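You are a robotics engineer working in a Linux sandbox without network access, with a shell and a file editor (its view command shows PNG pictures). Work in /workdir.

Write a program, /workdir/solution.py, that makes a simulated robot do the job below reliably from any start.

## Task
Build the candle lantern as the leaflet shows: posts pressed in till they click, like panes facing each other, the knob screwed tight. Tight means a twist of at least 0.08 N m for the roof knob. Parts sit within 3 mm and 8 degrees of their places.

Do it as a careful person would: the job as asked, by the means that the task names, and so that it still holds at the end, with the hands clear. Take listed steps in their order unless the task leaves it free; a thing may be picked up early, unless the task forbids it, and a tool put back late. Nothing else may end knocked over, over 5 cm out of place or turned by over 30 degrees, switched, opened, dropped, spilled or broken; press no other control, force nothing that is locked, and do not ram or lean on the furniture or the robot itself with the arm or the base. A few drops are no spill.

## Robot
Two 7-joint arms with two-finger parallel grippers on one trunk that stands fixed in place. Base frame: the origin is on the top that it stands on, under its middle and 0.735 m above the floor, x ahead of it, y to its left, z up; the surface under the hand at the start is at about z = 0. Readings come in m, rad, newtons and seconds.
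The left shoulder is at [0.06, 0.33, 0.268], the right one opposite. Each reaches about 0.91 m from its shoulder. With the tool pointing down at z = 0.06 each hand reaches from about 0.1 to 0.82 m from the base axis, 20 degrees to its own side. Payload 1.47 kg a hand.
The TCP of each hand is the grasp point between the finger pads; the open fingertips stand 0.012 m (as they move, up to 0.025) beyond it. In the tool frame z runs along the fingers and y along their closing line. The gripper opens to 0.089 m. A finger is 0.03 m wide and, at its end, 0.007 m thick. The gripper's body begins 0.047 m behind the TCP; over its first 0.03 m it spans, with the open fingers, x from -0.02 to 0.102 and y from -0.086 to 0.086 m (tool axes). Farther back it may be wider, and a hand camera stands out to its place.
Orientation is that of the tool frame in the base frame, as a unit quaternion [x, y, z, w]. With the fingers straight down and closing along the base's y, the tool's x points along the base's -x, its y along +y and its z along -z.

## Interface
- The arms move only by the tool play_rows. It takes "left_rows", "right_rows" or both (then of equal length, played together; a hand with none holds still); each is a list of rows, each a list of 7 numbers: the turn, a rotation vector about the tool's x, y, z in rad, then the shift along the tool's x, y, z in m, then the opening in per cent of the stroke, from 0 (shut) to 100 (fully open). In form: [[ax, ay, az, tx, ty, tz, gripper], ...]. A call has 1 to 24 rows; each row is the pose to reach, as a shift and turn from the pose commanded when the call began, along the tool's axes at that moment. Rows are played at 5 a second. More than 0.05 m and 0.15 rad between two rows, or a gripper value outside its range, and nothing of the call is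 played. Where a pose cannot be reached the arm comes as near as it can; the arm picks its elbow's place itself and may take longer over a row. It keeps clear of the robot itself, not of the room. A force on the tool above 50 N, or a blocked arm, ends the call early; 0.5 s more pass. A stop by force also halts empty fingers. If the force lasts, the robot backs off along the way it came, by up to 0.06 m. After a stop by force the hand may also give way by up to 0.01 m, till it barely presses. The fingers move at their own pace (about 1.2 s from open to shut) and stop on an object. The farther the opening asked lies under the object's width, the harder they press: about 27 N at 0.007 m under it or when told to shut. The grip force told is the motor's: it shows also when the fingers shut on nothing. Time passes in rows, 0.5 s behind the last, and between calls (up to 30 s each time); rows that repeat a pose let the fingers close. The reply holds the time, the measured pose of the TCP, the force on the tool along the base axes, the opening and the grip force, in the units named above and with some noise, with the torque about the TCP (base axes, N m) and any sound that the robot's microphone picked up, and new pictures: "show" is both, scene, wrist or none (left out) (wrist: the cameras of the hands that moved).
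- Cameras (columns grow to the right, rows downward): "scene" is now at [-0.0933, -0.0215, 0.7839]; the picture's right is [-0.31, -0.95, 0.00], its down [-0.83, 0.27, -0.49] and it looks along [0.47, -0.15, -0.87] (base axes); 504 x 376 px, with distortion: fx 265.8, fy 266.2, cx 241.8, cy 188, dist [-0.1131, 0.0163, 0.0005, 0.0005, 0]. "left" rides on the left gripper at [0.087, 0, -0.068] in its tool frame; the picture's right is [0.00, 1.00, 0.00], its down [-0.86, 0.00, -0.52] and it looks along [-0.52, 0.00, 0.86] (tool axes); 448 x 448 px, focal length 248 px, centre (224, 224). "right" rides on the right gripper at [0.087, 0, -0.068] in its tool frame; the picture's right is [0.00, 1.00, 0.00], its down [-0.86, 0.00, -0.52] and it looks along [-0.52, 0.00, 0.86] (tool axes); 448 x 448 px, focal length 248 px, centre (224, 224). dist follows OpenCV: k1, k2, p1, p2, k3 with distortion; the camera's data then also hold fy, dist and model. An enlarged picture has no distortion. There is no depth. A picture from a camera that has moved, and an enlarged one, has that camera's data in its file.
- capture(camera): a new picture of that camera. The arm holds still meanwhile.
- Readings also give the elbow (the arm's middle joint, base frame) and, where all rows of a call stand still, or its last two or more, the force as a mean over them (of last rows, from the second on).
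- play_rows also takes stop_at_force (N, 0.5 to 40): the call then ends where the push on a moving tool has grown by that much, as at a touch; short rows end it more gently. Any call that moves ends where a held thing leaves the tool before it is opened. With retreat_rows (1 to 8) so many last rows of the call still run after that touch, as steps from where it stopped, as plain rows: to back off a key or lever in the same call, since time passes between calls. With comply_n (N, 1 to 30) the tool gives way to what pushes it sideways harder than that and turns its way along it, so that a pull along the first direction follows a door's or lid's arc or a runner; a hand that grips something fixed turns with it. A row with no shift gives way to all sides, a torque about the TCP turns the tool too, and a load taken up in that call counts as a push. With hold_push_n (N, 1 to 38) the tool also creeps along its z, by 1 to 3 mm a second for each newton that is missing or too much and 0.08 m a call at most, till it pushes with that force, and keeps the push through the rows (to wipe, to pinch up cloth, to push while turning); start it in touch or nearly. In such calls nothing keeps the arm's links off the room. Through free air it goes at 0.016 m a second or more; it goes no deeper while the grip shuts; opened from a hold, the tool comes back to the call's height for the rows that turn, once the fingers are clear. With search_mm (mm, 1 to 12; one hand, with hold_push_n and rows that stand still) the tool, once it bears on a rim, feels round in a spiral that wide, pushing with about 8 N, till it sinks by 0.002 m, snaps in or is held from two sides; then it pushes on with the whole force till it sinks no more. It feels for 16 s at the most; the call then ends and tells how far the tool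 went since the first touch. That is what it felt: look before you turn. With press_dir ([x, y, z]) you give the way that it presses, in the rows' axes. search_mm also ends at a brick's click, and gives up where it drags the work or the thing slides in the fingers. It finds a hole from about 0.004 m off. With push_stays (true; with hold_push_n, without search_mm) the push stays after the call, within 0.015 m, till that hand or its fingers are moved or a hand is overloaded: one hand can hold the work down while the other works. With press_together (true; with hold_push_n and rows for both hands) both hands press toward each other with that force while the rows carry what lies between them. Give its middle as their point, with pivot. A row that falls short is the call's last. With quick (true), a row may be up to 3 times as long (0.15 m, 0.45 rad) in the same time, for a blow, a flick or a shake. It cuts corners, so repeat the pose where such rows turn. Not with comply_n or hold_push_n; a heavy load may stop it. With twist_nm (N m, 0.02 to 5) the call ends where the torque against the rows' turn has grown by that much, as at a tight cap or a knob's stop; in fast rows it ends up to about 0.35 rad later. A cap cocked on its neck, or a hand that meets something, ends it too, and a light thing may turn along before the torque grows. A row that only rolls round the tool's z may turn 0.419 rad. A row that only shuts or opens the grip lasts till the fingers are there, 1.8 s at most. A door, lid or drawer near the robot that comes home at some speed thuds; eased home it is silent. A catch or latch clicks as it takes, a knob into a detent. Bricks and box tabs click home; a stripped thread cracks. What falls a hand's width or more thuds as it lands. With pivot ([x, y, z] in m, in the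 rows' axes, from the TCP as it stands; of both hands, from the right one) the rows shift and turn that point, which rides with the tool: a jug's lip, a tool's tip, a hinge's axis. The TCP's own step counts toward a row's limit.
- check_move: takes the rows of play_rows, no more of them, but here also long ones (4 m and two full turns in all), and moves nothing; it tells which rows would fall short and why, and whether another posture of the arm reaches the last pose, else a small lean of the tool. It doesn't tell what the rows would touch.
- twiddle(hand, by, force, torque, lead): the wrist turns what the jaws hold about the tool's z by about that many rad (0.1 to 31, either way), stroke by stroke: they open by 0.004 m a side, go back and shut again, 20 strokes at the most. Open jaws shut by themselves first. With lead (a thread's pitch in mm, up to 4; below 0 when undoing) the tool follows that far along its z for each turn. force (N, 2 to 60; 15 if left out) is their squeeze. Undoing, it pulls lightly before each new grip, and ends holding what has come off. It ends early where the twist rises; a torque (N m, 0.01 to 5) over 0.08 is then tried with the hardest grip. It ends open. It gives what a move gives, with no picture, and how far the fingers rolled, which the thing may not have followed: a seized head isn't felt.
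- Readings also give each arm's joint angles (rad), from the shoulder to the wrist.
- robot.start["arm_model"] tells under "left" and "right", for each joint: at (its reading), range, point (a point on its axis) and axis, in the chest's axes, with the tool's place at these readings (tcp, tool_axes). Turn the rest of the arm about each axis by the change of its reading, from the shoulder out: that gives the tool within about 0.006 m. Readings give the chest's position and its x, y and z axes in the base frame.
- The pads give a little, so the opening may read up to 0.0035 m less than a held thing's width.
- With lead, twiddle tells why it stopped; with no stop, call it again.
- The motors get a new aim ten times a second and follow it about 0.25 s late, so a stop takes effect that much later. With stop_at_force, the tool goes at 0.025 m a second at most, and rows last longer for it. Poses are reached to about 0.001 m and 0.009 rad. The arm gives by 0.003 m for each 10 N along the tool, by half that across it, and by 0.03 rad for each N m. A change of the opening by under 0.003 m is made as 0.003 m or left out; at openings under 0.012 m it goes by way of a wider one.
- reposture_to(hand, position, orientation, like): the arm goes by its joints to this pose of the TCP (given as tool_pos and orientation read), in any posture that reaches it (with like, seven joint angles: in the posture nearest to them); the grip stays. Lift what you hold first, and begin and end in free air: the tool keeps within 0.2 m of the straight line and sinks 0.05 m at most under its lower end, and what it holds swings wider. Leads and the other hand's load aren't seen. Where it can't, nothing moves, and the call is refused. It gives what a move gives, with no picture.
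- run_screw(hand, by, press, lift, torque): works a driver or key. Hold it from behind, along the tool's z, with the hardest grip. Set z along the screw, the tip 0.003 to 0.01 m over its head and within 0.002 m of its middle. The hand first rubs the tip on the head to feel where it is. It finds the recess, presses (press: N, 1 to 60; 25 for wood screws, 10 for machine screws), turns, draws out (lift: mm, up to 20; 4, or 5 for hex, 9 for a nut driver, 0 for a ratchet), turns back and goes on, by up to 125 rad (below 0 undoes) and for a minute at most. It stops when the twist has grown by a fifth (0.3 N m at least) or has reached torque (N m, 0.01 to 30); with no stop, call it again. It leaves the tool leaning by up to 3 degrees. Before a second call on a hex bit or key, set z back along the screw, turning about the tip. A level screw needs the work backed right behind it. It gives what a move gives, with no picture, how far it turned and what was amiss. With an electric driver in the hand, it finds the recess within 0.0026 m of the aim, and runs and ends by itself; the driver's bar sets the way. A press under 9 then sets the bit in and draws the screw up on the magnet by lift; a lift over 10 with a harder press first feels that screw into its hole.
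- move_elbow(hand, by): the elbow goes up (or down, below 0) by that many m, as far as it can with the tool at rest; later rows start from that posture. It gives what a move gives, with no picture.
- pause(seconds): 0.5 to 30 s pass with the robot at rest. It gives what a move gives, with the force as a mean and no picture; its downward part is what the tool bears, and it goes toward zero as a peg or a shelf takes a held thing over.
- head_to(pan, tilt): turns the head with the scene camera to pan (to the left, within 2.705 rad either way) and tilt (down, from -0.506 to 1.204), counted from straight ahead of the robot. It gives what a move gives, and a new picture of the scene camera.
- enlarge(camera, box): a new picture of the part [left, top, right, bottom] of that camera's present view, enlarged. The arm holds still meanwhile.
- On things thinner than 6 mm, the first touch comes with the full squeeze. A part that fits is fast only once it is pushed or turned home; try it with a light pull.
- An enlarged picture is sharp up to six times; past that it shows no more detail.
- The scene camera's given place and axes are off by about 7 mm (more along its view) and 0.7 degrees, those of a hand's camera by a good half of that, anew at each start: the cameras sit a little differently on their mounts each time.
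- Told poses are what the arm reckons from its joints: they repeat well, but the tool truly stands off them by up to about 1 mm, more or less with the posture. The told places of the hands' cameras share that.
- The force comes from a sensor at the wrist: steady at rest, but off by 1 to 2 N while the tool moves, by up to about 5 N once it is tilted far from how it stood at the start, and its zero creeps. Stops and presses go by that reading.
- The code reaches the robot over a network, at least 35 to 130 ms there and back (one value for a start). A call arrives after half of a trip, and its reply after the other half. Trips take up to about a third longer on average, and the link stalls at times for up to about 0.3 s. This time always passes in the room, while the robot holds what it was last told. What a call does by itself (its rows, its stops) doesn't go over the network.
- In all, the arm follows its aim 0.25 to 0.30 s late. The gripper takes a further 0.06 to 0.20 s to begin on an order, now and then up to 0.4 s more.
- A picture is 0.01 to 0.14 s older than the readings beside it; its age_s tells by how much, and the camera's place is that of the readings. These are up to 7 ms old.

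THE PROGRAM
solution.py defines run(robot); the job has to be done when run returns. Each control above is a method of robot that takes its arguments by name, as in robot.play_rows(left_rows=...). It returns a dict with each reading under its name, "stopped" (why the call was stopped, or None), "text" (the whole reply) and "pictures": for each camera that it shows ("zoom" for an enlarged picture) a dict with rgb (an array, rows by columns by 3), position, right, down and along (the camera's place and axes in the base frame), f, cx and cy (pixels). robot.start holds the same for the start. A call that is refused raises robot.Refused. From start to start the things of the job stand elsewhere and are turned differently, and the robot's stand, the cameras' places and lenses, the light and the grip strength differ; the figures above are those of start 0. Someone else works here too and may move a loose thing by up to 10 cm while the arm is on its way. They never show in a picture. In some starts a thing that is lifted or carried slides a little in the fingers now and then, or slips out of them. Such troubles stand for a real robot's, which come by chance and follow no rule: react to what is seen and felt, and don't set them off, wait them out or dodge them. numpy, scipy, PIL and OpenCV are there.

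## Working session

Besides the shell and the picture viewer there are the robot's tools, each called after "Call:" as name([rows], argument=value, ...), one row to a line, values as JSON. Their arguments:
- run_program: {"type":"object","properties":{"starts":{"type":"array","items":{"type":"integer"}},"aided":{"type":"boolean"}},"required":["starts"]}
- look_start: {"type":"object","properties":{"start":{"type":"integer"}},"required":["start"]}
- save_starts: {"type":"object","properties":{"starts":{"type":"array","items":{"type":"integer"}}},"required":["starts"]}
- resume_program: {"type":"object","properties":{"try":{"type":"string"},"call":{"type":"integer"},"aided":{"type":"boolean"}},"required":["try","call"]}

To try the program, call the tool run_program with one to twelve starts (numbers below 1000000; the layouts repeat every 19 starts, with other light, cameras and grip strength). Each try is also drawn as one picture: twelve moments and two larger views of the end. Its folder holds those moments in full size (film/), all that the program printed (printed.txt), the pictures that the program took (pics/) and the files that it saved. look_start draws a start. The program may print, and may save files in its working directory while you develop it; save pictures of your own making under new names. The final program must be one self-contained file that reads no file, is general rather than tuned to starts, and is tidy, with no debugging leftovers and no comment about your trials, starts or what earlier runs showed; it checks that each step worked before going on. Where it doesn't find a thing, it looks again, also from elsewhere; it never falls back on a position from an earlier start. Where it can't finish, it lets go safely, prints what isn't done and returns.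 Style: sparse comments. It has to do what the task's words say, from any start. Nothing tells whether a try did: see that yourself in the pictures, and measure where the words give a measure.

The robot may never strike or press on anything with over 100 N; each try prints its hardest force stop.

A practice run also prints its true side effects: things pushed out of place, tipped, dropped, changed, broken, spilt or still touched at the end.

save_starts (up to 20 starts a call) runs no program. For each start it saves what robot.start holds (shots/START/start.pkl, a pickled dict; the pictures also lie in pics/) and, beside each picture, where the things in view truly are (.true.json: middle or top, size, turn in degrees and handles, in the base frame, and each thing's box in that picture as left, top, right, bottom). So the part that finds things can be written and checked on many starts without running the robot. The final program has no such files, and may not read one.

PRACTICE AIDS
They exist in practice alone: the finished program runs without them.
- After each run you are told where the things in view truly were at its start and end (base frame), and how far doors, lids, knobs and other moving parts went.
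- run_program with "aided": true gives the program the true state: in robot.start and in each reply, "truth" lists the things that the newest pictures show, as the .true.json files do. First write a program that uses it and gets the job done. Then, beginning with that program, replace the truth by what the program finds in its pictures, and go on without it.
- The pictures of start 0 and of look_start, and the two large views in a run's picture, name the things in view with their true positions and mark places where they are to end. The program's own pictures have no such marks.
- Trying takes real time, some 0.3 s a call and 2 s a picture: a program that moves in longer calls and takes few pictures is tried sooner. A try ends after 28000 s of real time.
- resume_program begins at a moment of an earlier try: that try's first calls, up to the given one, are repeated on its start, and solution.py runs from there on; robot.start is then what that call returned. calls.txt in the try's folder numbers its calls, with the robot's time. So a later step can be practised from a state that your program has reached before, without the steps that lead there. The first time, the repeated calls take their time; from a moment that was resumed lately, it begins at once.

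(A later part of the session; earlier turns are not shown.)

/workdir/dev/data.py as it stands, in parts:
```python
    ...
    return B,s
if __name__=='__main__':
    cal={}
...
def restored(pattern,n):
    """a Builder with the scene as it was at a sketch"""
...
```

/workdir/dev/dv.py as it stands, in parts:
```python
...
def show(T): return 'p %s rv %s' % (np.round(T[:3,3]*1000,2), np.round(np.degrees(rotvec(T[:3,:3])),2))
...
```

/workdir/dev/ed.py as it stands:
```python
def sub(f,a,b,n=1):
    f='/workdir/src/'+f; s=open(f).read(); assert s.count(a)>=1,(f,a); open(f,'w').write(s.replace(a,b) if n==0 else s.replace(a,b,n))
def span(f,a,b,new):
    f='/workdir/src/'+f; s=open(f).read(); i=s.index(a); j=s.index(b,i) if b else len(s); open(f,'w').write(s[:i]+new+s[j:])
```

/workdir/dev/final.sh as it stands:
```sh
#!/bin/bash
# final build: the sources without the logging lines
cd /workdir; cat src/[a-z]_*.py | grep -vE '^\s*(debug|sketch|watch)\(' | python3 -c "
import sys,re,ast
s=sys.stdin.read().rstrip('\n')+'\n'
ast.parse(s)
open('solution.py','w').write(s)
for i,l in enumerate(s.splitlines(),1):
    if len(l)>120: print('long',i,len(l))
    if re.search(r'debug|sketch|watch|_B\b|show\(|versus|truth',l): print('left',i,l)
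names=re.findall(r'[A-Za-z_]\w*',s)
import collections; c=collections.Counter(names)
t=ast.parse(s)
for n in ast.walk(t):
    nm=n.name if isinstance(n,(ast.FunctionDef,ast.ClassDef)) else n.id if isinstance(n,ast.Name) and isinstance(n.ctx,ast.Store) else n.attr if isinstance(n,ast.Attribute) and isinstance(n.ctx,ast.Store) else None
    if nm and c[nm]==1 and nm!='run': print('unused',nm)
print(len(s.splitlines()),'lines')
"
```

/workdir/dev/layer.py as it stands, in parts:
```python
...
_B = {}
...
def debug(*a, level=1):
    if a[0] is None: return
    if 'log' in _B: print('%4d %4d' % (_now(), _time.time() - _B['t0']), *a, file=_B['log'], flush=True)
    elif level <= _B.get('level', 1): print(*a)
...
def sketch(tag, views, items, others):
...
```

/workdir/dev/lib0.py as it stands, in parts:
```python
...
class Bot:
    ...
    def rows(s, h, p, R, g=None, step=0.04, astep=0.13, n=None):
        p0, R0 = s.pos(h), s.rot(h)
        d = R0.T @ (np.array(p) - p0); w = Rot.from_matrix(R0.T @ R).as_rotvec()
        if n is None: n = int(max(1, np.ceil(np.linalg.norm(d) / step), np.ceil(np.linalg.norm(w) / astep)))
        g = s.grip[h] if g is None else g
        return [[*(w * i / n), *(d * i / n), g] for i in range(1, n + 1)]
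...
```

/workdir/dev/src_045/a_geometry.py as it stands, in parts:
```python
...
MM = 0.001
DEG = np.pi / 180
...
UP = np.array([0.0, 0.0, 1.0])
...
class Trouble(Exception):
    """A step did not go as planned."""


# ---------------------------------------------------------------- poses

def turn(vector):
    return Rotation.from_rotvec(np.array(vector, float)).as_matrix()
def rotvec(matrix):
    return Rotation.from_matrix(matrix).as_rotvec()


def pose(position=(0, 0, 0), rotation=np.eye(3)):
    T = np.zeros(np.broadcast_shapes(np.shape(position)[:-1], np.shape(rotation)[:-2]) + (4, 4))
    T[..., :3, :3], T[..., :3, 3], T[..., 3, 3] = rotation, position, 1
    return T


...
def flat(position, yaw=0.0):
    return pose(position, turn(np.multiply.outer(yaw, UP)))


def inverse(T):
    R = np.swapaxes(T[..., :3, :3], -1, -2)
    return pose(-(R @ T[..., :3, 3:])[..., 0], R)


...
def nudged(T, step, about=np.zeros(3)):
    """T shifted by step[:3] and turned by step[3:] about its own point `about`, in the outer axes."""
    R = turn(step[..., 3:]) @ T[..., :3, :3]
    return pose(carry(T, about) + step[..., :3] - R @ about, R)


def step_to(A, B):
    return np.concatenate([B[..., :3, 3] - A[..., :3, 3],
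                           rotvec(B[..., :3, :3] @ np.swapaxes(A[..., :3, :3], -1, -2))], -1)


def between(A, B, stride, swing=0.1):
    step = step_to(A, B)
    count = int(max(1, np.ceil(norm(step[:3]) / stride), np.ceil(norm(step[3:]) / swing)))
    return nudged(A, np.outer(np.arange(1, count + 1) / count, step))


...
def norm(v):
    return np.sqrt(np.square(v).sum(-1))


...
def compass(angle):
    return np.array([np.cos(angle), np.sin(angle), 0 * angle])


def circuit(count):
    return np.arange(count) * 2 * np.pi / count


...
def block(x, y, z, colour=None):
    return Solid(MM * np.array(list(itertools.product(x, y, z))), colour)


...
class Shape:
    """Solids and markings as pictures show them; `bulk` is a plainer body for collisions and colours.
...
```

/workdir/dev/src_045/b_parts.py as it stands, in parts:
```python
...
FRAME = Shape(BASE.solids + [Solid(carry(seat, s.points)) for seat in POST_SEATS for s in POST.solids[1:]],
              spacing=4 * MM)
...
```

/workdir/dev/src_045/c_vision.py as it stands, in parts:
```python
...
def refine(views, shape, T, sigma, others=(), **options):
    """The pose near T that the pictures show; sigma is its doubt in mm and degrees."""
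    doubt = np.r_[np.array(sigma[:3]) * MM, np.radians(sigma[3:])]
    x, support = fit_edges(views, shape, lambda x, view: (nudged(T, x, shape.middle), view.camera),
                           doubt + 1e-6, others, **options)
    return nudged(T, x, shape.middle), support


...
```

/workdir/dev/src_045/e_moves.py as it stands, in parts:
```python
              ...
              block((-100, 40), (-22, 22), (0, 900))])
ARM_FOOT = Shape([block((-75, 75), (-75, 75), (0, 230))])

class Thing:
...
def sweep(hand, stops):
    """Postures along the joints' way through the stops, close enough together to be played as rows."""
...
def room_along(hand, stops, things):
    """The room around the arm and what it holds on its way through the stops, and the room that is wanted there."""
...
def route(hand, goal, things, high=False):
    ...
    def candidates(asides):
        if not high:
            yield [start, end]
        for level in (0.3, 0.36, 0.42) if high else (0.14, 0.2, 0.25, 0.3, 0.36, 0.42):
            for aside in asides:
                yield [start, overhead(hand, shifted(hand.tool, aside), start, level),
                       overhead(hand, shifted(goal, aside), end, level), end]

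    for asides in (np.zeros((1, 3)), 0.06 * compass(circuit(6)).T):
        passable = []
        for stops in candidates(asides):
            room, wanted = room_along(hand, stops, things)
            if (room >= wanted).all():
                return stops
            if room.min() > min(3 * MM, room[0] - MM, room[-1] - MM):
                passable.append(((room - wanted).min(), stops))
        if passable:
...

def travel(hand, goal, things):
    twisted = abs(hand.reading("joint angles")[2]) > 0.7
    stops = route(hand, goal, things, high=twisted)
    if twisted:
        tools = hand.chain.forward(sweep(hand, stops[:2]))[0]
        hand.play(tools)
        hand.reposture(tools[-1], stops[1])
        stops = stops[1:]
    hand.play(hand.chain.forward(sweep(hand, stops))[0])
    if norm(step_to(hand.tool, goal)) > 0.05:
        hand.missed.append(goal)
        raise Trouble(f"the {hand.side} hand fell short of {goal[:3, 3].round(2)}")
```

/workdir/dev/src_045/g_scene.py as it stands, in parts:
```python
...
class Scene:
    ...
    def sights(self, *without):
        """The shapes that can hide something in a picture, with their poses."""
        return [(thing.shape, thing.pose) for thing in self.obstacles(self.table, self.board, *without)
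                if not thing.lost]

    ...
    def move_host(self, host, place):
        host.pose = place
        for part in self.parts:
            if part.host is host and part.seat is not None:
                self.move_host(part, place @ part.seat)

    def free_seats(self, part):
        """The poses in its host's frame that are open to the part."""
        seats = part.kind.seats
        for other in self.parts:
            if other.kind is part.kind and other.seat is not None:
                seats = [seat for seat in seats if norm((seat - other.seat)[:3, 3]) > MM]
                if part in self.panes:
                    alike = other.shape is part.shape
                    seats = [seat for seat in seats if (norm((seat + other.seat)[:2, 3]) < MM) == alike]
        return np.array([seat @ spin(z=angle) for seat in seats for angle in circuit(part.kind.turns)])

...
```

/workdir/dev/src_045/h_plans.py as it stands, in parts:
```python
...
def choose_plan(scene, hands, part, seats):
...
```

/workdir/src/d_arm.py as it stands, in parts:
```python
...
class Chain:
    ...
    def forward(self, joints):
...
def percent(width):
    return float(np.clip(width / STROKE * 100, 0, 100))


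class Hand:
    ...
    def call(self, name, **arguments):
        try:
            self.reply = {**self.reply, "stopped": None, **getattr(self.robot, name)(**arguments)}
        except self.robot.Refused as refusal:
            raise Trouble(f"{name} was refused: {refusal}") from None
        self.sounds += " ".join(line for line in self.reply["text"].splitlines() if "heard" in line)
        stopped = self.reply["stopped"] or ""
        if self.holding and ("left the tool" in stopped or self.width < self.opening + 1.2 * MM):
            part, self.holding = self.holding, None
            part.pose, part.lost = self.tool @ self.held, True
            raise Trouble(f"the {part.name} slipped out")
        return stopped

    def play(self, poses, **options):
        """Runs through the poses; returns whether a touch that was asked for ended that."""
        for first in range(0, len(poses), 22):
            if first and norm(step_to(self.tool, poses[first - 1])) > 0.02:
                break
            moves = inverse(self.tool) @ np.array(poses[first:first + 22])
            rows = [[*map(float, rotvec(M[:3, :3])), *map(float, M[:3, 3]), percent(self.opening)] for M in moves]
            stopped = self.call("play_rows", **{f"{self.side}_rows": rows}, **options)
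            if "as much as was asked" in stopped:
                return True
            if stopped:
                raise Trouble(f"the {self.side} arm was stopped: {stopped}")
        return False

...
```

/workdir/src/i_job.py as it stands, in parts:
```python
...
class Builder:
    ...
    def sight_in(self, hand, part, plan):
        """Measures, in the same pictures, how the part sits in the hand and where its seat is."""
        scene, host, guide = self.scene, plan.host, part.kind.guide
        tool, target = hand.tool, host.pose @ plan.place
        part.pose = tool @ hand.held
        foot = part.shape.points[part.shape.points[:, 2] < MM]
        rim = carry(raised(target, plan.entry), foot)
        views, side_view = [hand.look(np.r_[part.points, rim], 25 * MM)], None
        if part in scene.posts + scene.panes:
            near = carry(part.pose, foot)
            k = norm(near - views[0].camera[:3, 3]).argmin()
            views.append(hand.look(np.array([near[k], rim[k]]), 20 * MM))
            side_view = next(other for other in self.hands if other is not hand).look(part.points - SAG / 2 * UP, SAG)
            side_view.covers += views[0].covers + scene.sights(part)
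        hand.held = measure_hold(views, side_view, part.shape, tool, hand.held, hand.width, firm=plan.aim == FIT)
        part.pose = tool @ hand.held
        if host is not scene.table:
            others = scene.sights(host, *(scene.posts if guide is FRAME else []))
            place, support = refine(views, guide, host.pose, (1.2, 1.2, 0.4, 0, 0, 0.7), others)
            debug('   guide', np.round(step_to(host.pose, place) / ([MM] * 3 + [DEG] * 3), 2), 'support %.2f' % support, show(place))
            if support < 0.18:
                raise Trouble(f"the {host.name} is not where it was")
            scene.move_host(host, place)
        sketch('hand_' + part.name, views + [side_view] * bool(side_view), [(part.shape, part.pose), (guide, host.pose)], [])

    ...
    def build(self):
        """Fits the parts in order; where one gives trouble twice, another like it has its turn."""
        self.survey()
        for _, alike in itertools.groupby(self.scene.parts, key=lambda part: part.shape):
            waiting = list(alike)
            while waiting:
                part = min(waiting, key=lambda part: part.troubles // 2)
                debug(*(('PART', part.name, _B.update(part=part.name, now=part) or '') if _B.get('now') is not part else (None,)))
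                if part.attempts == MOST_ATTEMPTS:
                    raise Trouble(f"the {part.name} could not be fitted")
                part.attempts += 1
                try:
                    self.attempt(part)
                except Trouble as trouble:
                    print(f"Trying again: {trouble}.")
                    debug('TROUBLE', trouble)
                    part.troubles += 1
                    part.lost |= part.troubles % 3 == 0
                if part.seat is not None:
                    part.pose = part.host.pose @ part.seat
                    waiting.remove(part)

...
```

```bash
cd /workdir/dev && python - <<'E'
from ed import *
span('d_arm.py','    def play(self, poses','            if "as much as was asked"','''    def rows(self, poses):
        moves = inverse(self.tool) @ np.array(poses)
        return {f"{self.side}_rows": [[*map(float, rotvec(M[:3, :3])), *map(float, M[:3, 3]), percent(self.opening)]
                                      for M in moves]}

    def would_meet_robot(self, poses):
        some = np.unique(np.linspace(0, len(poses) - 1, 24).round().astype(int))
        try:
            return "would meet" in self.robot.check_move(**self.rows(poses[some]))["text"]
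        except self.robot.Refused:
            return False

    def play(self, poses, **options):
        """Runs through the poses as far as it can; returns whether a touch that was asked for ended that."""
        for first in range(0, len(poses), 22):
            if first and norm(step_to(self.tool, poses[first - 1])) > 0.03:
                break
            stopped = self.call("play_rows", **self.rows(poses[first:first + 22]), **options)
''')
span('e_moves.py','    for asides in (np.zeros((1, 3))','def travel','''    best, most = None, -np.inf
    for asides in (np.zeros((1, 3)), 0.06 * compass(circuit(6)).T):
        for stops in candidates(asides) if most < -0.5 else ():
            room, wanted = room_along(hand, stops, things)
            merit = (room - wanted).min()
            if merit >= 0 or merit > most and room.min() > min(3 * MM, room[0] - MM, room[-1] - MM):
                merit -= hand.would_meet_robot(hand.chain.forward(sweep(hand, stops))[0])
                debug(*(('   MEETS', hand.side, goal[:3, 3].round(2)) if merit < -0.5 else (None,)))
                if merit >= 0:
                    return stops
                if merit > most:
                    best, most = stops, merit
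    if best is None:
        hand.missed.append(goal)
        raise Trouble(f"the {hand.side} hand has no clear way to {goal[:3, 3].round(2)}")
    return best


''')
span('i_job.py','''            others = scene.sights(host, *(scene.posts if guide''','''        sketch('hand_''','''            scene.track(host, guide, views)
''')
sub('g_scene.py','''    def free_seats(self, part):''','''    def track(self, host, guide, views):
        """Corrects the pose of what bears a seat by views of the seat's surroundings, even if it was pushed aside."""
        others = self.sights(host, *(self.posts if guide is FRAME else []))
        aside = refine(views, guide, host.pose, (8, 8, 0.4, 0, 0, 2), others, starts=150)[0]
        kept, moved = (refine(views, guide, T, (1.2, 1.2, 0.4, 0, 0, 0.7), others) for T in (host.pose, aside))
        place, support = moved if moved[1] > kept[1] + 0.14 else kept
        debug('   guide', np.round(step_to(host.pose, place) / ([MM] * 3 + [DEG] * 3), 2), 'support %.2f gain %.2f' % (support, moved[1] - kept[1]), show(place))
        if support < 0.22:
            raise Trouble(f"the {host.name} is not where it was")
        self.move_host(host, place)

    def free_seats(self, part):''')
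E
cat > hook_cock.py <<'E'

# experiment: mis-estimate the lean of standing panes and posts, and the base's place
_inner2 = run
def run(robot):
    _confirm = Builder.confirm; errs = iter([(0, 0)] + [(4, 0), (0, 4), (-3, 3), (0, 0)] + [(5, 0), (7, 0), (-11, 0), (4, 0)] + [(0, 0)] * 50); seen = set()
    def confirm(self, view, part, doubt, least):
        _confirm(self, view, part, doubt, least)
        if least < 0.3 and id(part) not in seen:
            seen.add(id(part)); e = next(errs)
            part.pose = nudged(part.pose, np.r_[0, 0, 0, e[0] * DEG, e[1] * DEG, 0], UP * 0.08)
            debug('  COCKED', part.name, e)
            if part is self.scene.panes[3] or part is self.scene.posts[3]:
                self.scene.move_host(self.scene.base, nudged(self.scene.base.pose, np.r_[0.002, -0.011, 0, 0, 0, -1.3 * DEG])); debug('  SHIFTED')
    Builder.confirm = confirm
    _inner2(robot)
E
cd /workdir && dev/mk.sh dev/hook_cock.py
```

```text
(no output)
```

Call:
run_program(starts=[314,318], aided=true)

```text
start 314: the program ran to its end; ended at 2094 s after 1746 calls; force stops 0; side effects: none; picture: runs/056_start314/film.png
truly, at the start (base frame, m): red candle middle [0.152, 0.22, 0.009], turned -38.0 degrees; orange lantern pane middle [0.62, -0.092, 0.059], turned 0.0 degrees; orange lantern pane middle [0.735, 0.038, 0.059], turned 0.0 degrees; white lantern pane middle [0.735, -0.092, 0.059], turned 0.0 degrees; white lantern pane middle [0.62, 0.038, 0.059], turned 0.0 degrees; lantern roof middle [0.2, -0.08, 0.035], turned 0.0 degrees; lantern post middle [0.16, 0.055, 0.071], turned 0.0 degrees; lantern post middle [0.22, 0.055, 0.071], turned 0.0 degrees; lantern post middle [0.28, 0.055, 0.071], turned 0.0 degrees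; lantern post middle [0.34, 0.055, 0.071], turned 0.0 degrees; roof knob middle [0.325, -0.13, 0.025], turned 0.0 degrees; lantern base middle [0.46, -0.03, 0.022], turned 0.0 degrees; green work board middle [0.46, -0.02, 0.014], turned 0.0 degrees; lantern leaflet middle [0.763, 0.275, 0.133], turned 2.0 degrees
truly, at the end (base frame, m): red candle middle [0.461, -0.029, 0.038], turned -136.0 degrees; orange lantern pane middle [0.461, 0.012, 0.079], turned 0.0 degrees; orange lantern pane middle [0.461, -0.072, 0.079], turned 0.0 degrees; white lantern pane middle [0.419, -0.03, 0.079], turned -90.0 degrees; white lantern pane middle [0.503, -0.03, 0.079], turned -90.0 degrees; lantern roof middle [0.461, -0.03, 0.155], turned 1.0 degrees; lantern post middle [0.503, 0.012, 0.077], turned -90.0 degrees; lantern post middle [0.503, -0.072, 0.077], turned -91.0 degrees; lantern post middle [0.419, 0.012, 0.077], turned 0.0 degrees; lantern post middle [0.419, -0.072, 0.077], turned 88.0 degrees; roof knob middle [0.461, -0.03, 0.187], turned -4.0 degrees
Trying again: the candle slipped out.
Trying again: the candle is not where it was.
Trying again: the post slipped out.
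Trying again: the post slipped out.
Trying again: the left hand has no clear way to [ 0.2  -0.    0.17].
Trying again: the left hand has no clear way to [0.19 0.04 0.19].
Trying again: the post does not go in.
Trying again: the post does not go in.
The lantern is built.

start 318: the program ran to its end; ended at 1042 s after 777 calls; force stops 0; side effects: none; picture: runs/056_start318/film.png
truly, at the start (base frame, m): red candle middle [0.335, -0.05, 0.018], turned 0.0 degrees; orange lantern pane middle [0.62, -0.092, 0.059], turned 0.0 degrees; orange lantern pane middle [0.735, 0.038, 0.059], turned 0.0 degrees; white lantern pane middle [0.735, -0.092, 0.059], turned 0.0 degrees; white lantern pane middle [0.62, 0.038, 0.059], turned 0.0 degrees; lantern roof middle [0.2, -0.08, 0.035], turned 0.0 degrees; lantern post middle [0.16, 0.055, 0.071], turned 0.0 degrees; lantern post middle [0.22, 0.055, 0.071], turned 0.0 degrees; lantern post middle [0.28, 0.055, 0.071], turned 0.0 degrees; lantern post middle [0.34, 0.055, 0.071], turned 0.0 degrees; roof knob middle [0.331, 0.214, 0.016], turned -116.0 degrees; lantern base middle [0.46, -0.03, 0.022], turned 0.0 degrees; green work board middle [0.46, -0.02, 0.014], turned 0.0 degrees; lantern leaflet middle [0.738, 0.264, 0.133], turned 0.0 degrees
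truly, at the end (base frame, m): red candle middle [0.46, -0.029, 0.038], turned 18.0 degrees; orange lantern pane middle [0.46, -0.071, 0.079], turned 0.0 degrees; orange lantern pane middle [0.46, 0.012, 0.079], turned 0.0 degrees; white lantern pane middle [0.418, -0.03, 0.079], turned -90.0 degrees; white lantern pane middle [0.502, -0.03, 0.079], turned -90.0 degrees; lantern roof middle [0.46, -0.03, 0.155], turned 1.0 degrees; lantern post middle [0.502, -0.072, 0.077], turned 0.0 degrees; lantern post middle [0.418, 0.012, 0.077], turned 90.0 degrees; lantern post middle [0.418, -0.072, 0.077], turned 0.0 degrees; lantern post middle [0.502, 0.012, 0.077], turned 0.0 degrees; roof knob middle [0.46, -0.03, 0.187], turned -146.0 degrees
The lantern is built.
```

```bash
cd /workdir && cp dev/final_045.py solution.py; echo 318; grep -E "COCKED|SHIFTED|gripped|BINDS|TROUBLE| guide " runs/056_start318/log.txt | sed -E 's/ +/ /g; s/ p \[.*//' | cut -c1-130; echo; grep -c MEETS runs/056_start318/log.txt runs/056_start314/log.txt; grep MEETS runs/056_start31[48]/log.txt | sed -E 's/ +/ /g' | awk '{$3=""; print}' | cut -c10- | uniq -c | head -40
```

```text
318
 179 329 COCKED candle (0, 0)
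 185 335 gripped 0.0375 18.5 [-0.1 -0.2 0.2 0.04 -0.02 0. ]
 192 345 guide [-0.39 -0.25 0.4 -0. -0. 0.05] support 0.57 gain 0.00
 223 384 COCKED post (4, 0)
 232 393 gripped 0.0181 22.8 [ 0.6 -4.1 0. -0.34 -0.13 0.01]
 242 415 guide [ 1.02 0.18 -0.15 0. -0. 0.05] support 0.61 gain 0.00
 282 475 COCKED post (0, 4)
 290 483 gripped 0.0181 22.3 [-0.7 0.2 0.4 -0.04 0.04 0.01]
 301 504 guide [-0.49 0.24 -0.1 -0. 0. 0.02] support 0.67 gain 0.00
 339 562 COCKED post (-3, 3)
 347 571 gripped 0.0181 22.0 [-0.1 3.6 0.1 0.21 -0.02 -0.02]
 359 594 guide [-0.02 -0.21 -0.22 0. -0. -0.03] support 0.54 gain 0.01
 421 693 COCKED post (0, 0)
 421 693 SHIFTED
 428 700 gripped 0.0181 22.8 [ 0.1 -0.1 0.2 0. 0.02 -0.01]
 439 719 guide [-1.58 11.25 0.15 0. 0. 1.2 ] support 0.52 gain 0.17
 479 775 COCKED orange pane (5, 0)
 486 782 gripped 0.0035 25.3 [-0.8 -2.2 -0.1 -0.79 -0.03 0.11]
 497 803 guide [-0.08 -0.1 0. 0. -0. -0.07] support 0.41 gain -0.00
 547 879 COCKED orange pane (7, 0)
 560 890 gripped 0.0049 26.2 [-3.5 -0.2 -0.4 -0.95 0.02 0.1 ]
 576 922 guide [-0.22 -0.09 0.04 -0. 0. 0.18] support 0.43 gain -0.00
 626 997 COCKED white pane (-11, 0)
 633 1003 gripped 0.0043 25.1 [-2.1 10.5 2.1 0.81 0.11 -0.12]
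 650 1034 guide [-0.31 -0.13 0.1 -0. -0. -0.03] support 0.45 gain 0.00
 716 1116 COCKED white pane (4, 0)
 716 1116 SHIFTED
 723 1122 gripped 0.0035 24.8 [ 0. -2.8 0.6 -0.57 -0.02 0.26]
 736 1145 guide [-2. 10.56 0.18 -0. -0. 1.11] support 0.44 gain 0.23
 782 1214 COCKED roof (0, 0)
 788 1219 gripped 0.0275 21.8 [-0.1 -0.6 0.8 -0.06 -0.07 -0.03]
 796 1232 guide [ 0.52 0.94 0.22 0. 0. -0.06] support 0.47 gain 0.00
 829 1268 COCKED knob (0, 0)
 835 1273 gripped 0.0275 16.3 [ 0.3 -0.3 0.9 0.03 0.05 0.01]
 847 1288 guide [-0.11 -0.05 0.19 -0. -0. 0.03] support 0.70 gain 0.00

runs/056_start318/log.txt:96
runs/056_start314/log.txt:325
     44 start314/log.txt: 1  MEETS right [ 0.34 -0.47 0.34]
      8 start314/log.txt: 31  MEETS left [0.34 0.47 0.34]
     44 start314/log.txt: 42  MEETS right [ 0.32 -0.17 0.34]
     10 start314/log.txt: 219  MEETS right [ 0.32 -0.17 0.29]
      8 start314/log.txt: 243  MEETS right [ 0.34 -0.47 0.34]
     21 start314/log.txt: 255  MEETS left [0.32 0.17 0.3 ]
      8 start314/log.txt: 599  MEETS right [ 0.34 -0.47 0.34]
     44 start314/log.txt: 610  MEETS left [0.32 0.17 0.3 ]
      8 start314/log.txt: 721  MEETS left [0.34 0.47 0.34]
     44 start314/log.txt: 733  MEETS right [ 0.32 -0.17 0.29]
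     34 start314/log.txt: 828  MEETS left [ 0.39 -0.07 0.15]
      1 start314/log.txt:1103 1813  left [0.34 0.47 0.34]
      1 start314/log.txt:1103 1814  left [0.34 0.47 0.34]
      1 start314/log.txt:1103 1815  left [0.34 0.47 0.34]
      1 start314/log.txt:1103 1816  left [0.34 0.47 0.34]
      1 start314/log.txt:1103 1817  left [0.34 0.47 0.34]
      1 start314/log.txt:1103 1818  left [0.34 0.47 0.34]
      1 start314/log.txt:1103 1820  left [0.34 0.47 0.34]
      1 start314/log.txt:1103 1821  left [0.34 0.47 0.34]
      1 start314/log.txt:1115 1831  right [ 0.32 -0.17 0.29]
      1 start314/log.txt:1115 1833  right [ 0.32 -0.17 0.29]
      1 start314/log.txt:1115 1834  right [ 0.32 -0.17 0.29]
      1 start314/log.txt:1115 1835  right [ 0.32 -0.17 0.29]
      1 start314/log.txt:1115 1836  right [ 0.32 -0.17 0.29]
      1 start314/log.txt:1115 1838  right [ 0.32 -0.17 0.29]
      1 start314/log.txt:1115 1839  right [ 0.32 -0.17 0.29]
      1 start314/log.txt:1115 1840  right [ 0.32 -0.17 0.29]
      1 start314/log.txt:1115 1841  right [ 0.32 -0.17 0.29]
      1 start314/log.txt:1115 1843  right [ 0.32 -0.17 0.29]
      1 start314/log.txt:1115 1844  right [ 0.32 -0.17 0.29]
      1 start314/log.txt:1115 1845  right [ 0.32 -0.17 0.29]
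      1 start314/log.txt:1115 1847  right [ 0.32 -0.17 0.29]
      1 start314/log.txt:1115 1848  right [ 0.32 -0.17 0.29]
      1 start314/log.txt:1115 1849  right [ 0.32 -0.17 0.29]
      1 start314/log.txt:1115 1850  right [ 0.32 -0.17 0.29]
      1 start314/log.txt:1115 1852  right [ 0.32 -0.17 0.29]
      1 start314/log.txt:1115 1853  right [ 0.32 -0.17 0.29]
      1 start314/log.txt:1115 1854  right [ 0.32 -0.17 0.29]
      1 start314/log.txt:1115 1855  right [ 0.32 -0.17 0.29]
      1 start314/log.txt:1115 1857  right [ 0.32 -0.17 0.29]
```

```bash
cd /workdir && grep -E "PART|COCKED|SHIFTED|gripped|BINDS|TROUBLE| plan |in hand|snapped" runs/056_start314/log.txt | awk '/PART orange/{exit} {print}' | sed -E 's/ +/ /g' | cut -c1-170
```

```text
 132 291 PART candle 
 181 327 plan candle right cost 4.08 STAGE set down p [ 3.7 -6.4 33.9] rv [-147.2 85. 22.2] -> table p [315. -25. 9.] rv [0. 0. 0.]
 204 352 COCKED candle (0, 0)
 211 358 gripped 0.0377 17.5 [-0.1 0. 0. 0.03 -0.02 0. ]
 219 368 TROUBLE the candle slipped out
 331 555 plan candle right cost 2.51 final p [ 0. 0. 31.] rv [155.9 90. -0. ] -> base p [ 0. 0. 20.] rv [ 0. 0. 15.]
 336 560 TROUBLE the candle is not where it was
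 378 597 plan candle right cost 1.47 final p [ 0. 0. 31.] rv [155.9 90. -0. ] -> base p [ 0. 0. 20.] rv [ 0. 0. -15.]
 391 608 gripped 0.038 17.6 [-0.1 -0.3 0.5 0.03 -0.01 0.01]
 398 618 in hand candle [-0.21 0.02 -0.02 0.09 -0.18 -0. 0.1 0. 0. ] support 0.72 0.72
 408 631 PART post 
 419 645 plan post right cost -0.06 final p [ 0. -0. 75.] rv [-180. 0. 0.] -> base p [-42. 42. 8.] rv [0. 0. 0.]
 427 651 COCKED post (4, 0)
 435 658 gripped 0.0179 19.3 [-0.2 -4.6 2.7 -0.29 -0.02 0.03]
 447 684 in hand post [ 0.08 -0.19 -0.03 -0.43 -0.02 -0.02 -1.08 0.63 0.48] support 0.62 0.62
 461 716 snapped [-1.5 -1.8 18.6 -0.1 -0. 0. ] heard: snap
 471 743 PART post 
 483 757 plan post right cost 0.03 final p [ 0. -0. 75.] rv [-180. 0. 0.] -> base p [ 42. -42. 8.] rv [ -0. -0. -90.]
 493 765 COCKED post (0, 4)
 502 774 gripped 0.0179 27.9 [ 0. -0.2 0.2 0.03 0.01 0. ]
 513 795 in hand post [ 0.2 -0.06 -0.03 -0.05 1.2 -0.06 -1.34 1.44 0.77] support 0.45 0.45
 532 838 snapped [-0.7 -1.9 18.7 0.3 -0. 0.1] heard: snap
 542 862 PART post 
 557 878 plan post right cost 0.08 final p [ 0. 0. 75.] rv [127.3 127.3 -0. ] -> base p [42. 42. 8.] rv [0. 0. 0.]
 566 885 COCKED post (-3, 3)
 576 895 gripped 0.0179 27.5 [ 3.8 0.3 0.1 0.09 -0.22 0.01]
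 582 907 TROUBLE the post slipped out
 676 1095 plan post left cost 0.13 final p [ 0. -0. 75.] rv [-180. 0. 0.] -> base p [-42. -42. 8.] rv [0. 0. 0.]
 693 1110 gripped 0.0179 28.2 [ 0.5 0. 0. -0.02 0.07 0. ]
 698 1118 TROUBLE the post slipped out
 698 1118 PART post 
 698 1120 TROUBLE the left hand has no clear way to [ 0.2 -0. 0.17]
 698 1121 TROUBLE the left hand has no clear way to [0.19 0.04 0.19]
 698 1121 PART post 
 801 1320 plan post left cost 5.17 STAGE set down p [ 0. 23.4 78.4] rv [ 90.6 90.6 -52.5] -> base p [-42. -42. 8.] rv [ 0. 0. 90.]
 825 1340 gripped 0.0179 19.1 [ 0.8 -0.1 -0.2 0.07 0.09 0.09]
 847 1419 in hand post [-1.69 0.06 0.92 -0.91 0.34 -0.08 0.82 -0.25 -0.74] support 0.57 0.57
 871 1453 plan post left cost 0.58 final p [ 0. -0. 75.] rv [-180. 0. 0.] -> base p [-42. -42. 8.] rv [0. 0. 0.]
 887 1466 gripped 0.0179 28.1 [ 0.4 -0.1 -0.2 0.01 0.06 0.01]
 892 1478 snapped [-0.5 -0.2 14.1 0. 0. -0.1] heard: snap
 901 1496 PART post 
 913 1509 plan post left cost 0.35 final p [-0. -0. 75.] rv [-127.3 127.3 0. ] -> base p [42. 42. 8.] rv [0. 0. 0.]
 919 1514 COCKED post (0, 0)
 919 1514 SHIFTED
 928 1522 gripped 0.0179 28.0 [ 0.3 0.2 0.2 -0.05 0.08 -0.01]
 938 1541 in hand post [-0.04 -0.12 -0.03 -0.24 -0.02 -0.03 -0.9 0.98 0.28] support 0.56 0.56
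 979 1619 in hand post [ 0.09 -0.13 -0.03 -0.11 -0.07 0.01 -1.47 1.04 0.4 ] support 0.59 0.59
1019 1689 in hand post [-0.12 -0.14 -0.03 -0.17 -0.11 -0.05 -1.45 1.07 0.12] support 0.59 0.59
1058 1758 TROUBLE the post does not go in
1068 1775 in hand post [ 0.08 0.15 -0.32 0.06 0.02 0. 0.05 0.46 -0.91] support 0.63 0.63
1180 1964 plan post right cost 0.19 final p [ 0. -0. 75.] rv [-180. 0. 0.] -> base p [42. 42. 8.] rv [ -0. -0. -90.]
1195 1977 gripped 0.0179 28.1 [ 0.1 -0.2 0.1 0.03 0.02 0.02]
1207 1996 in hand post [-0.45 -0.13 -0.03 0.07 -0.07 -0.03 -1.02 1. 0.84] support 0.56 0.56
1247 2073 in hand post [-0.37 -0. -0.03 -0.02 -0.11 -0.02 -1.21 0.88 0.7 ] support 0.57 0.57
1288 2144 in hand post [-0.23 -0.1 -0.04 -0.04 -0.05 -0.06 -1.7 0.9 0.66] support 0.59 0.59
1325 2214 TROUBLE the post does not go in
1336 2231 in hand post [-0.19 -0.03 -0.3 -0.08 0.46 0.42 0.11 0.85 1.34] support 0.62 0.62
1364 2269 plan post right cost 0.18 final p [ 0. 0. 75.] rv [127.3 127.3 -0. ] -> base p [42. 42. 8.] rv [ -0. -0. -90.]
1379 2282 gripped 0.0179 28.1 [0.3 0. 0.2 0.01 0.06 0.02]
1391 2300 in hand post [-0.21 0.41 -0.01 -0.03 -0.11 0.17 0.87 0.78 0.48] support 0.57 0.57
1403 2321 snapped [-3.5 -1.2 13. -0.1 0. -0. ] heard: snap
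```

```bash
cd /workdir/dev && cp src_045/e_moves.py src_045/d_arm.py ../src/ && python - <<'E'
from ed import *
sub('d_arm.py','''        """Runs through the poses; returns whether a touch that was asked for ended that."""
        for first in range(0, len(poses), 22):
''','''        """Runs through the poses as far as it can; returns whether a touch that was asked for ended that."""
        for first in range(0, len(poses), 22):
            if len(between(self.tool, poses[first], 0.05, 0.15)) > 1:
                break
''')
sub('d_arm.py','raise Trouble(f"the {part.name} slipped out")','raise Slip(f"the {part.name} slipped out")')
sub('a_geometry.py','''    """A step did not go as planned."""
''','''    """A step did not go as planned."""


class Slip(Trouble):
    """A part fell out of the fingers."""
''')
sub('i_job.py','part.troubles += 1','part.troubles += not isinstance(trouble, Slip)')
sub('e_moves.py','ARM_FOOT = Shape([block((-75, 75), (-75, 75), (0, 230))])','ARM_FOOT = Shape([block((-75, 75), (-75, 75), (0, 200)), block((-75, 80), (-95, 95), (200, 340))])')
E
grep -n "ARM_FOOT" ../src/*; grep " guide " ../runs/056_start314/log.txt | sed -E 's/ +/ /g; s/ rv.*//' | sed -n 5,12p
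cat > t63.py <<'E'
from data import *
import dv,sys; dv._B['level']=0
b,V,d=restored('052_start314/k001',314); sc=b.scene; part=sc.candle
rng=np.random.default_rng(0)
OLD=Shape([block((-75, 75), (-75, 75), (0, 230))])
for xy in [(0.1525,0.2202),(0.144,0.14),(0.16,0.25),(0.14,0.2),(0.19,0.29),(0.12,0.18),(0.2,0.33),(0.16,-0.22)]:
    part.pose=flat([*xy,0]); out=[xy]
    for shape in (OLD,ARM_FOOT):
        for f in sc.fixtures:
            if f.name=='arm': f.shape=shape
        part.tried=[]
        try: plan=choose_plan(sc,b.hands,part,sc.free_seats(part)); out+=['|',plan.aim,plan.hand.side,round(plan.cost,1),'z',(part.pose@plan.grasp)[:3,2].round(2)]
        except Trouble: out+=['| NONE']
    print(*out)
E
python t63.py
```

```text
../src/e_moves.py:8:ARM_FOOT = Shape([block((-75, 75), (-75, 75), (0, 200)), block((-75, 80), (-95, 95), (200, 340))])
../src/g_scene.py:18:        self.fixtures += [Thing("arm", ARM_FOOT, pose(hand.chain.shoulder * [1, 1, 0])) for hand in hands]
 938 1542 guide [-1.45 1.11 0.22 0. 0. 1.03] support 0.34 gain 0.12 p [459.8 -39.1 9.2]
 979 1619 guide [ 0.16 1.09 0.13 -0. 0. -0.05] support 0.34 gain 0.13 p [460. -38. 9.3]
1019 1689 guide [ 0.17 -0.08 -0.06 0. 0. 0.01] support 0.34 gain 0.10 p [460.1 -38.1 9.2]
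1207 1997 guide [ 0.04 0.3 0.22 0. 0. -0.16] support 0.37 gain 0.11 p [460.2 -37.8 9.5]
1247 2073 guide [-0.11 -0.19 -0.03 0. -0. -0.01] support 0.38 gain 0.10 p [460.1 -38. 9.4]
1288 2145 guide [ 0.16 0.05 -0.02 0. 0. -0.01] support 0.38 gain 0.11 p [460.2 -37.9 9.4]
1391 2301 guide [ 0.21 7.67 -0.19 0. 0. 0.1 ] support 0.55 gain 0.26 p [460.4 -30.2 9.2]
1450 2384 guide [ 0.22 0.26 0.1 0. -0. 0.04] support 0.55 gain 0.00 p [460.7 -30. 9.3]
(0.1525, 0.2202) | set down right 3.1 z [-0.21  0.21 -0.96] | set down right 5.0 z [-0.49  0.28 -0.83]
(0.144, 0.14) | NONE | NONE
(0.16, 0.25) | set down right 5.0 z [-0.55  0.15 -0.83] | set down right 5.0 z [-0.55  0.15 -0.83]
(0.14, 0.2) | set down right 2.6 z [-0.26  0.15 -0.96] | set down right 3.9 z [-0.21  0.21 -0.96]
(0.19, 0.29) | set down right 2.6 z [-0.21  0.21 -0.96] | set down right 2.6 z [-0.26  0.15 -0.96]
(0.12, 0.18) | set down right 2.6 z [-0.26  0.15 -0.96] | set down right 2.7 z [-0.26  0.15 -0.96]
(0.2, 0.33) | set down right 2.6 z [-0.21  0.21 -0.96] | set down right 2.6 z [-0.21  0.21 -0.96]
(0.16, -0.22) | set down left 2.8 z [-0.21 -0.21 -0.96] | set down left 3.7 z [-0.26 -0.15 -0.96]
```

```bash
cd /workdir/dev && sed -i 's/kept\[1\] + 0.14/kept[1] + 0.08/' ../src/g_scene.py && sed -i 's/^for xy in .*/for xy in [(0.144,0.14),(0.139,0.106),(0.11,0.15)]:/; s/flat(\[\*xy,0\])/flat([*xy,0.009])/' t63.py && python t63.py
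cat > t62.py <<'E'
from data import *
import dv,sys,re; dv._B['level']=0
from multiprocessing import Pool
def one(f):
    r=f.split('/')[-2]; k=os.path.basename(f)[:4]; name=os.path.basename(f)[10:-4].replace('_',' ')
    b,V,d=restored(f'{r}/{k}',int(r.split('start')[1])); sc=b.scene
    if np.allclose(d['poses'][1],np.eye(4)): return None
    part=min((p for p in sc.parts if p.name==name and p.pose is not None),key=lambda p:norm((p.pose-d['poses'][0])[:3,3]))
    host,guide=part.host,part.kind.guide; V=V[:2]; T=d['poses'][1]
    others=sc.sights(host,*(sc.posts if guide is FRAME else []))
    N=(1.2,1.2,0.4,0,0,0.7); W=(8,8,0.4,0,0,2)
    s0=refine(V,guide,T,N,others)[1]; P1,s1=refine(V,guide,refine(V,guide,T,W,others,starts=150)[0],N,others)
    return r,k,name,round(s0,2),round(s1-s0,2),round(norm((P1-T)[:3,3])/MM,1)
if __name__=='__main__':
    F=sorted(glob.glob('/workdir/runs/052*/k*_hand_*.pkl')+glob.glob('/workdir/runs/02[5-9]*/k*_hand_*.pkl')+glob.glob('/workdir/runs/03*/k*_hand_*.pkl'))[::-1][:480]
    with Pool(2) as p: R=[x for x in p.map(one,F,1) if x]
    print(len(R)); far=[x for x in R if x[5]>1.5]; print(len(far)); [print(x) for x in sorted(far,key=lambda x:-x[4])[:8]]
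E
timeout 560 python t62.py
```

```text
(0.144, 0.14) | fit right 1.7 z [-0. -0. -1.] | fit right 1.7 z [-0. -0. -1.]
(0.139, 0.106) | fit right 3.9 z [-0.  0. -1.] | fit right 3.9 z [-0.  0. -1.]
(0.11, 0.15) | set down right 2.6 z [-0.29  0.08 -0.96] | set down right 2.6 z [-0.29  0.08 -0.96]
406
1
('030_start218', 'k015', 'post', 0.58, 0.08, np.float64(1.6))
```

```bash
cd /workdir && sed -i 's/moved\[1\] > kept\[1\] + 0.08/moved[1] > 1.2 * kept[1]/' src/g_scene.py && dev/final.sh && cp solution.py dev/final_057.py && rm -rf dev/src_057 && cp -r src dev/src_057 && md5sum solution.py && diff dev/final_045.py solution.py
```

```text
1845 lines
5a9bace81d99310b4d0e29ee571054e1  solution.py
21a22,25
> class Slip(Trouble):
>     """A part fell out of the fingers."""
> 
> 
711c715
<             raise Trouble(f"the {part.name} slipped out")
---
>             raise Slip(f"the {part.name} slipped out")
715c719
<         """Runs through the poses; returns whether a touch that was asked for ended that."""
---
>         """Runs through the poses as far as it can; returns whether a touch that was asked for ended that."""
716a721,722
>             if len(between(self.tool, poses[first], 0.05, 0.15)) > 1:
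>                 break
776c782
< ARM_FOOT = Shape([block((-75, 75), (-75, 75), (0, 230))])
---
> ARM_FOOT = Shape([block((-75, 75), (-75, 75), (0, 200)), block((-75, 80), (-95, 95), (200, 340))])
1036a1043,1052
>     def track(self, host, guide, views):
>         """Corrects the pose of what bears a seat by views of the seat's surroundings, even if it was pushed aside."""
>         others = self.sights(host, *(self.posts if guide is FRAME else []))
>         aside = refine(views, guide, host.pose, (8, 8, 0.4, 0, 0, 2), others, starts=150)[0]
>         kept, moved = (refine(views, guide, T, (1.2, 1.2, 0.4, 0, 0, 0.7), others) for T in (host.pose, aside))
>         place, support = moved if moved[1] > 1.2 * kept[1] else kept
>         if support < 0.22:
>             raise Trouble(f"the {host.name} is not where it was")
>         self.move_host(host, place)
> 
1561,1565c1577
<             others = scene.sights(host, *(scene.posts if guide is FRAME else []))
<             place, support = refine(views, guide, host.pose, (1.2, 1.2, 0.4, 0, 0, 0.7), others)
<             if support < 0.18:
<                 raise Trouble(f"the {host.name} is not where it was")
<             scene.move_host(host, place)
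---
>             scene.track(host, guide, views)
1596a1609
>         self.ease(hand)
1634a1648,1656
>     def ease(self, hand):
>         """Gives way to the load on the tool till little is left of it."""
>         for _ in range(8):
>             push = hand.push
>             if abs(push[2]) < 2.5 and norm(push[:2]) < 2.5 and norm(push[3:]) < 0.25:
>                 break
>             rise = 0.8 * np.clip(push[2] - 1, -12, 12) / PUSH_STIFFNESS
>             hand.play([nudged(hand.tool, np.r_[push[:2] / SIDE_STIFFNESS, rise, push[3:] * TURN_GIVE])])
> 
1636c1658,1659
<         part = hand.holding
---
>         """Lifts what the hand holds clear of the things around it, easing it wherever it binds."""
>         part, start = hand.holding, hand.tool
1638,1639c1661,1669
<         room = room_for(part.shape, raised(hand.tool @ hand.held, heights), self.scene.obstacles(part))
<         hand.line(raised(hand.tool, heights[np.argmax(room > 8 * MM)] + SAG), 0.01)
---
>         room = room_for(part.shape, raised(start @ hand.held, heights), self.scene.obstacles(part))
>         top = start[2, 3] + heights[np.argmax(room > 8 * MM)] + SAG
>         for _ in range(4):
>             if not hand.line(raised(hand.tool, top - hand.tool[2, 3]), 5 * MM, stop_at_force=6):
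>                 return
>             self.ease(hand)
>         hand.line(start, 5 * MM, stop_at_force=4)
>         self.let_go(hand)
>         raise Trouble(f"the {part.name} does not come free")
1734,1739c1764
<             for _ in range(5):
<                 push = hand.push
<                 if push[2] < 2.5 and norm(push[:2]) < 2.5:
<                     break
<                 rise = 0.8 * min(push[2] - 1, 12) / PUSH_STIFFNESS
<                 hand.play([nudged(hand.tool, np.r_[push[:2] / SIDE_STIFFNESS, rise, push[3:] * TURN_GIVE])])
---
>             self.ease(hand)
1797c1822
<                     part.troubles += 1
---
>                     part.troubles += not isinstance(trouble, Slip)
```

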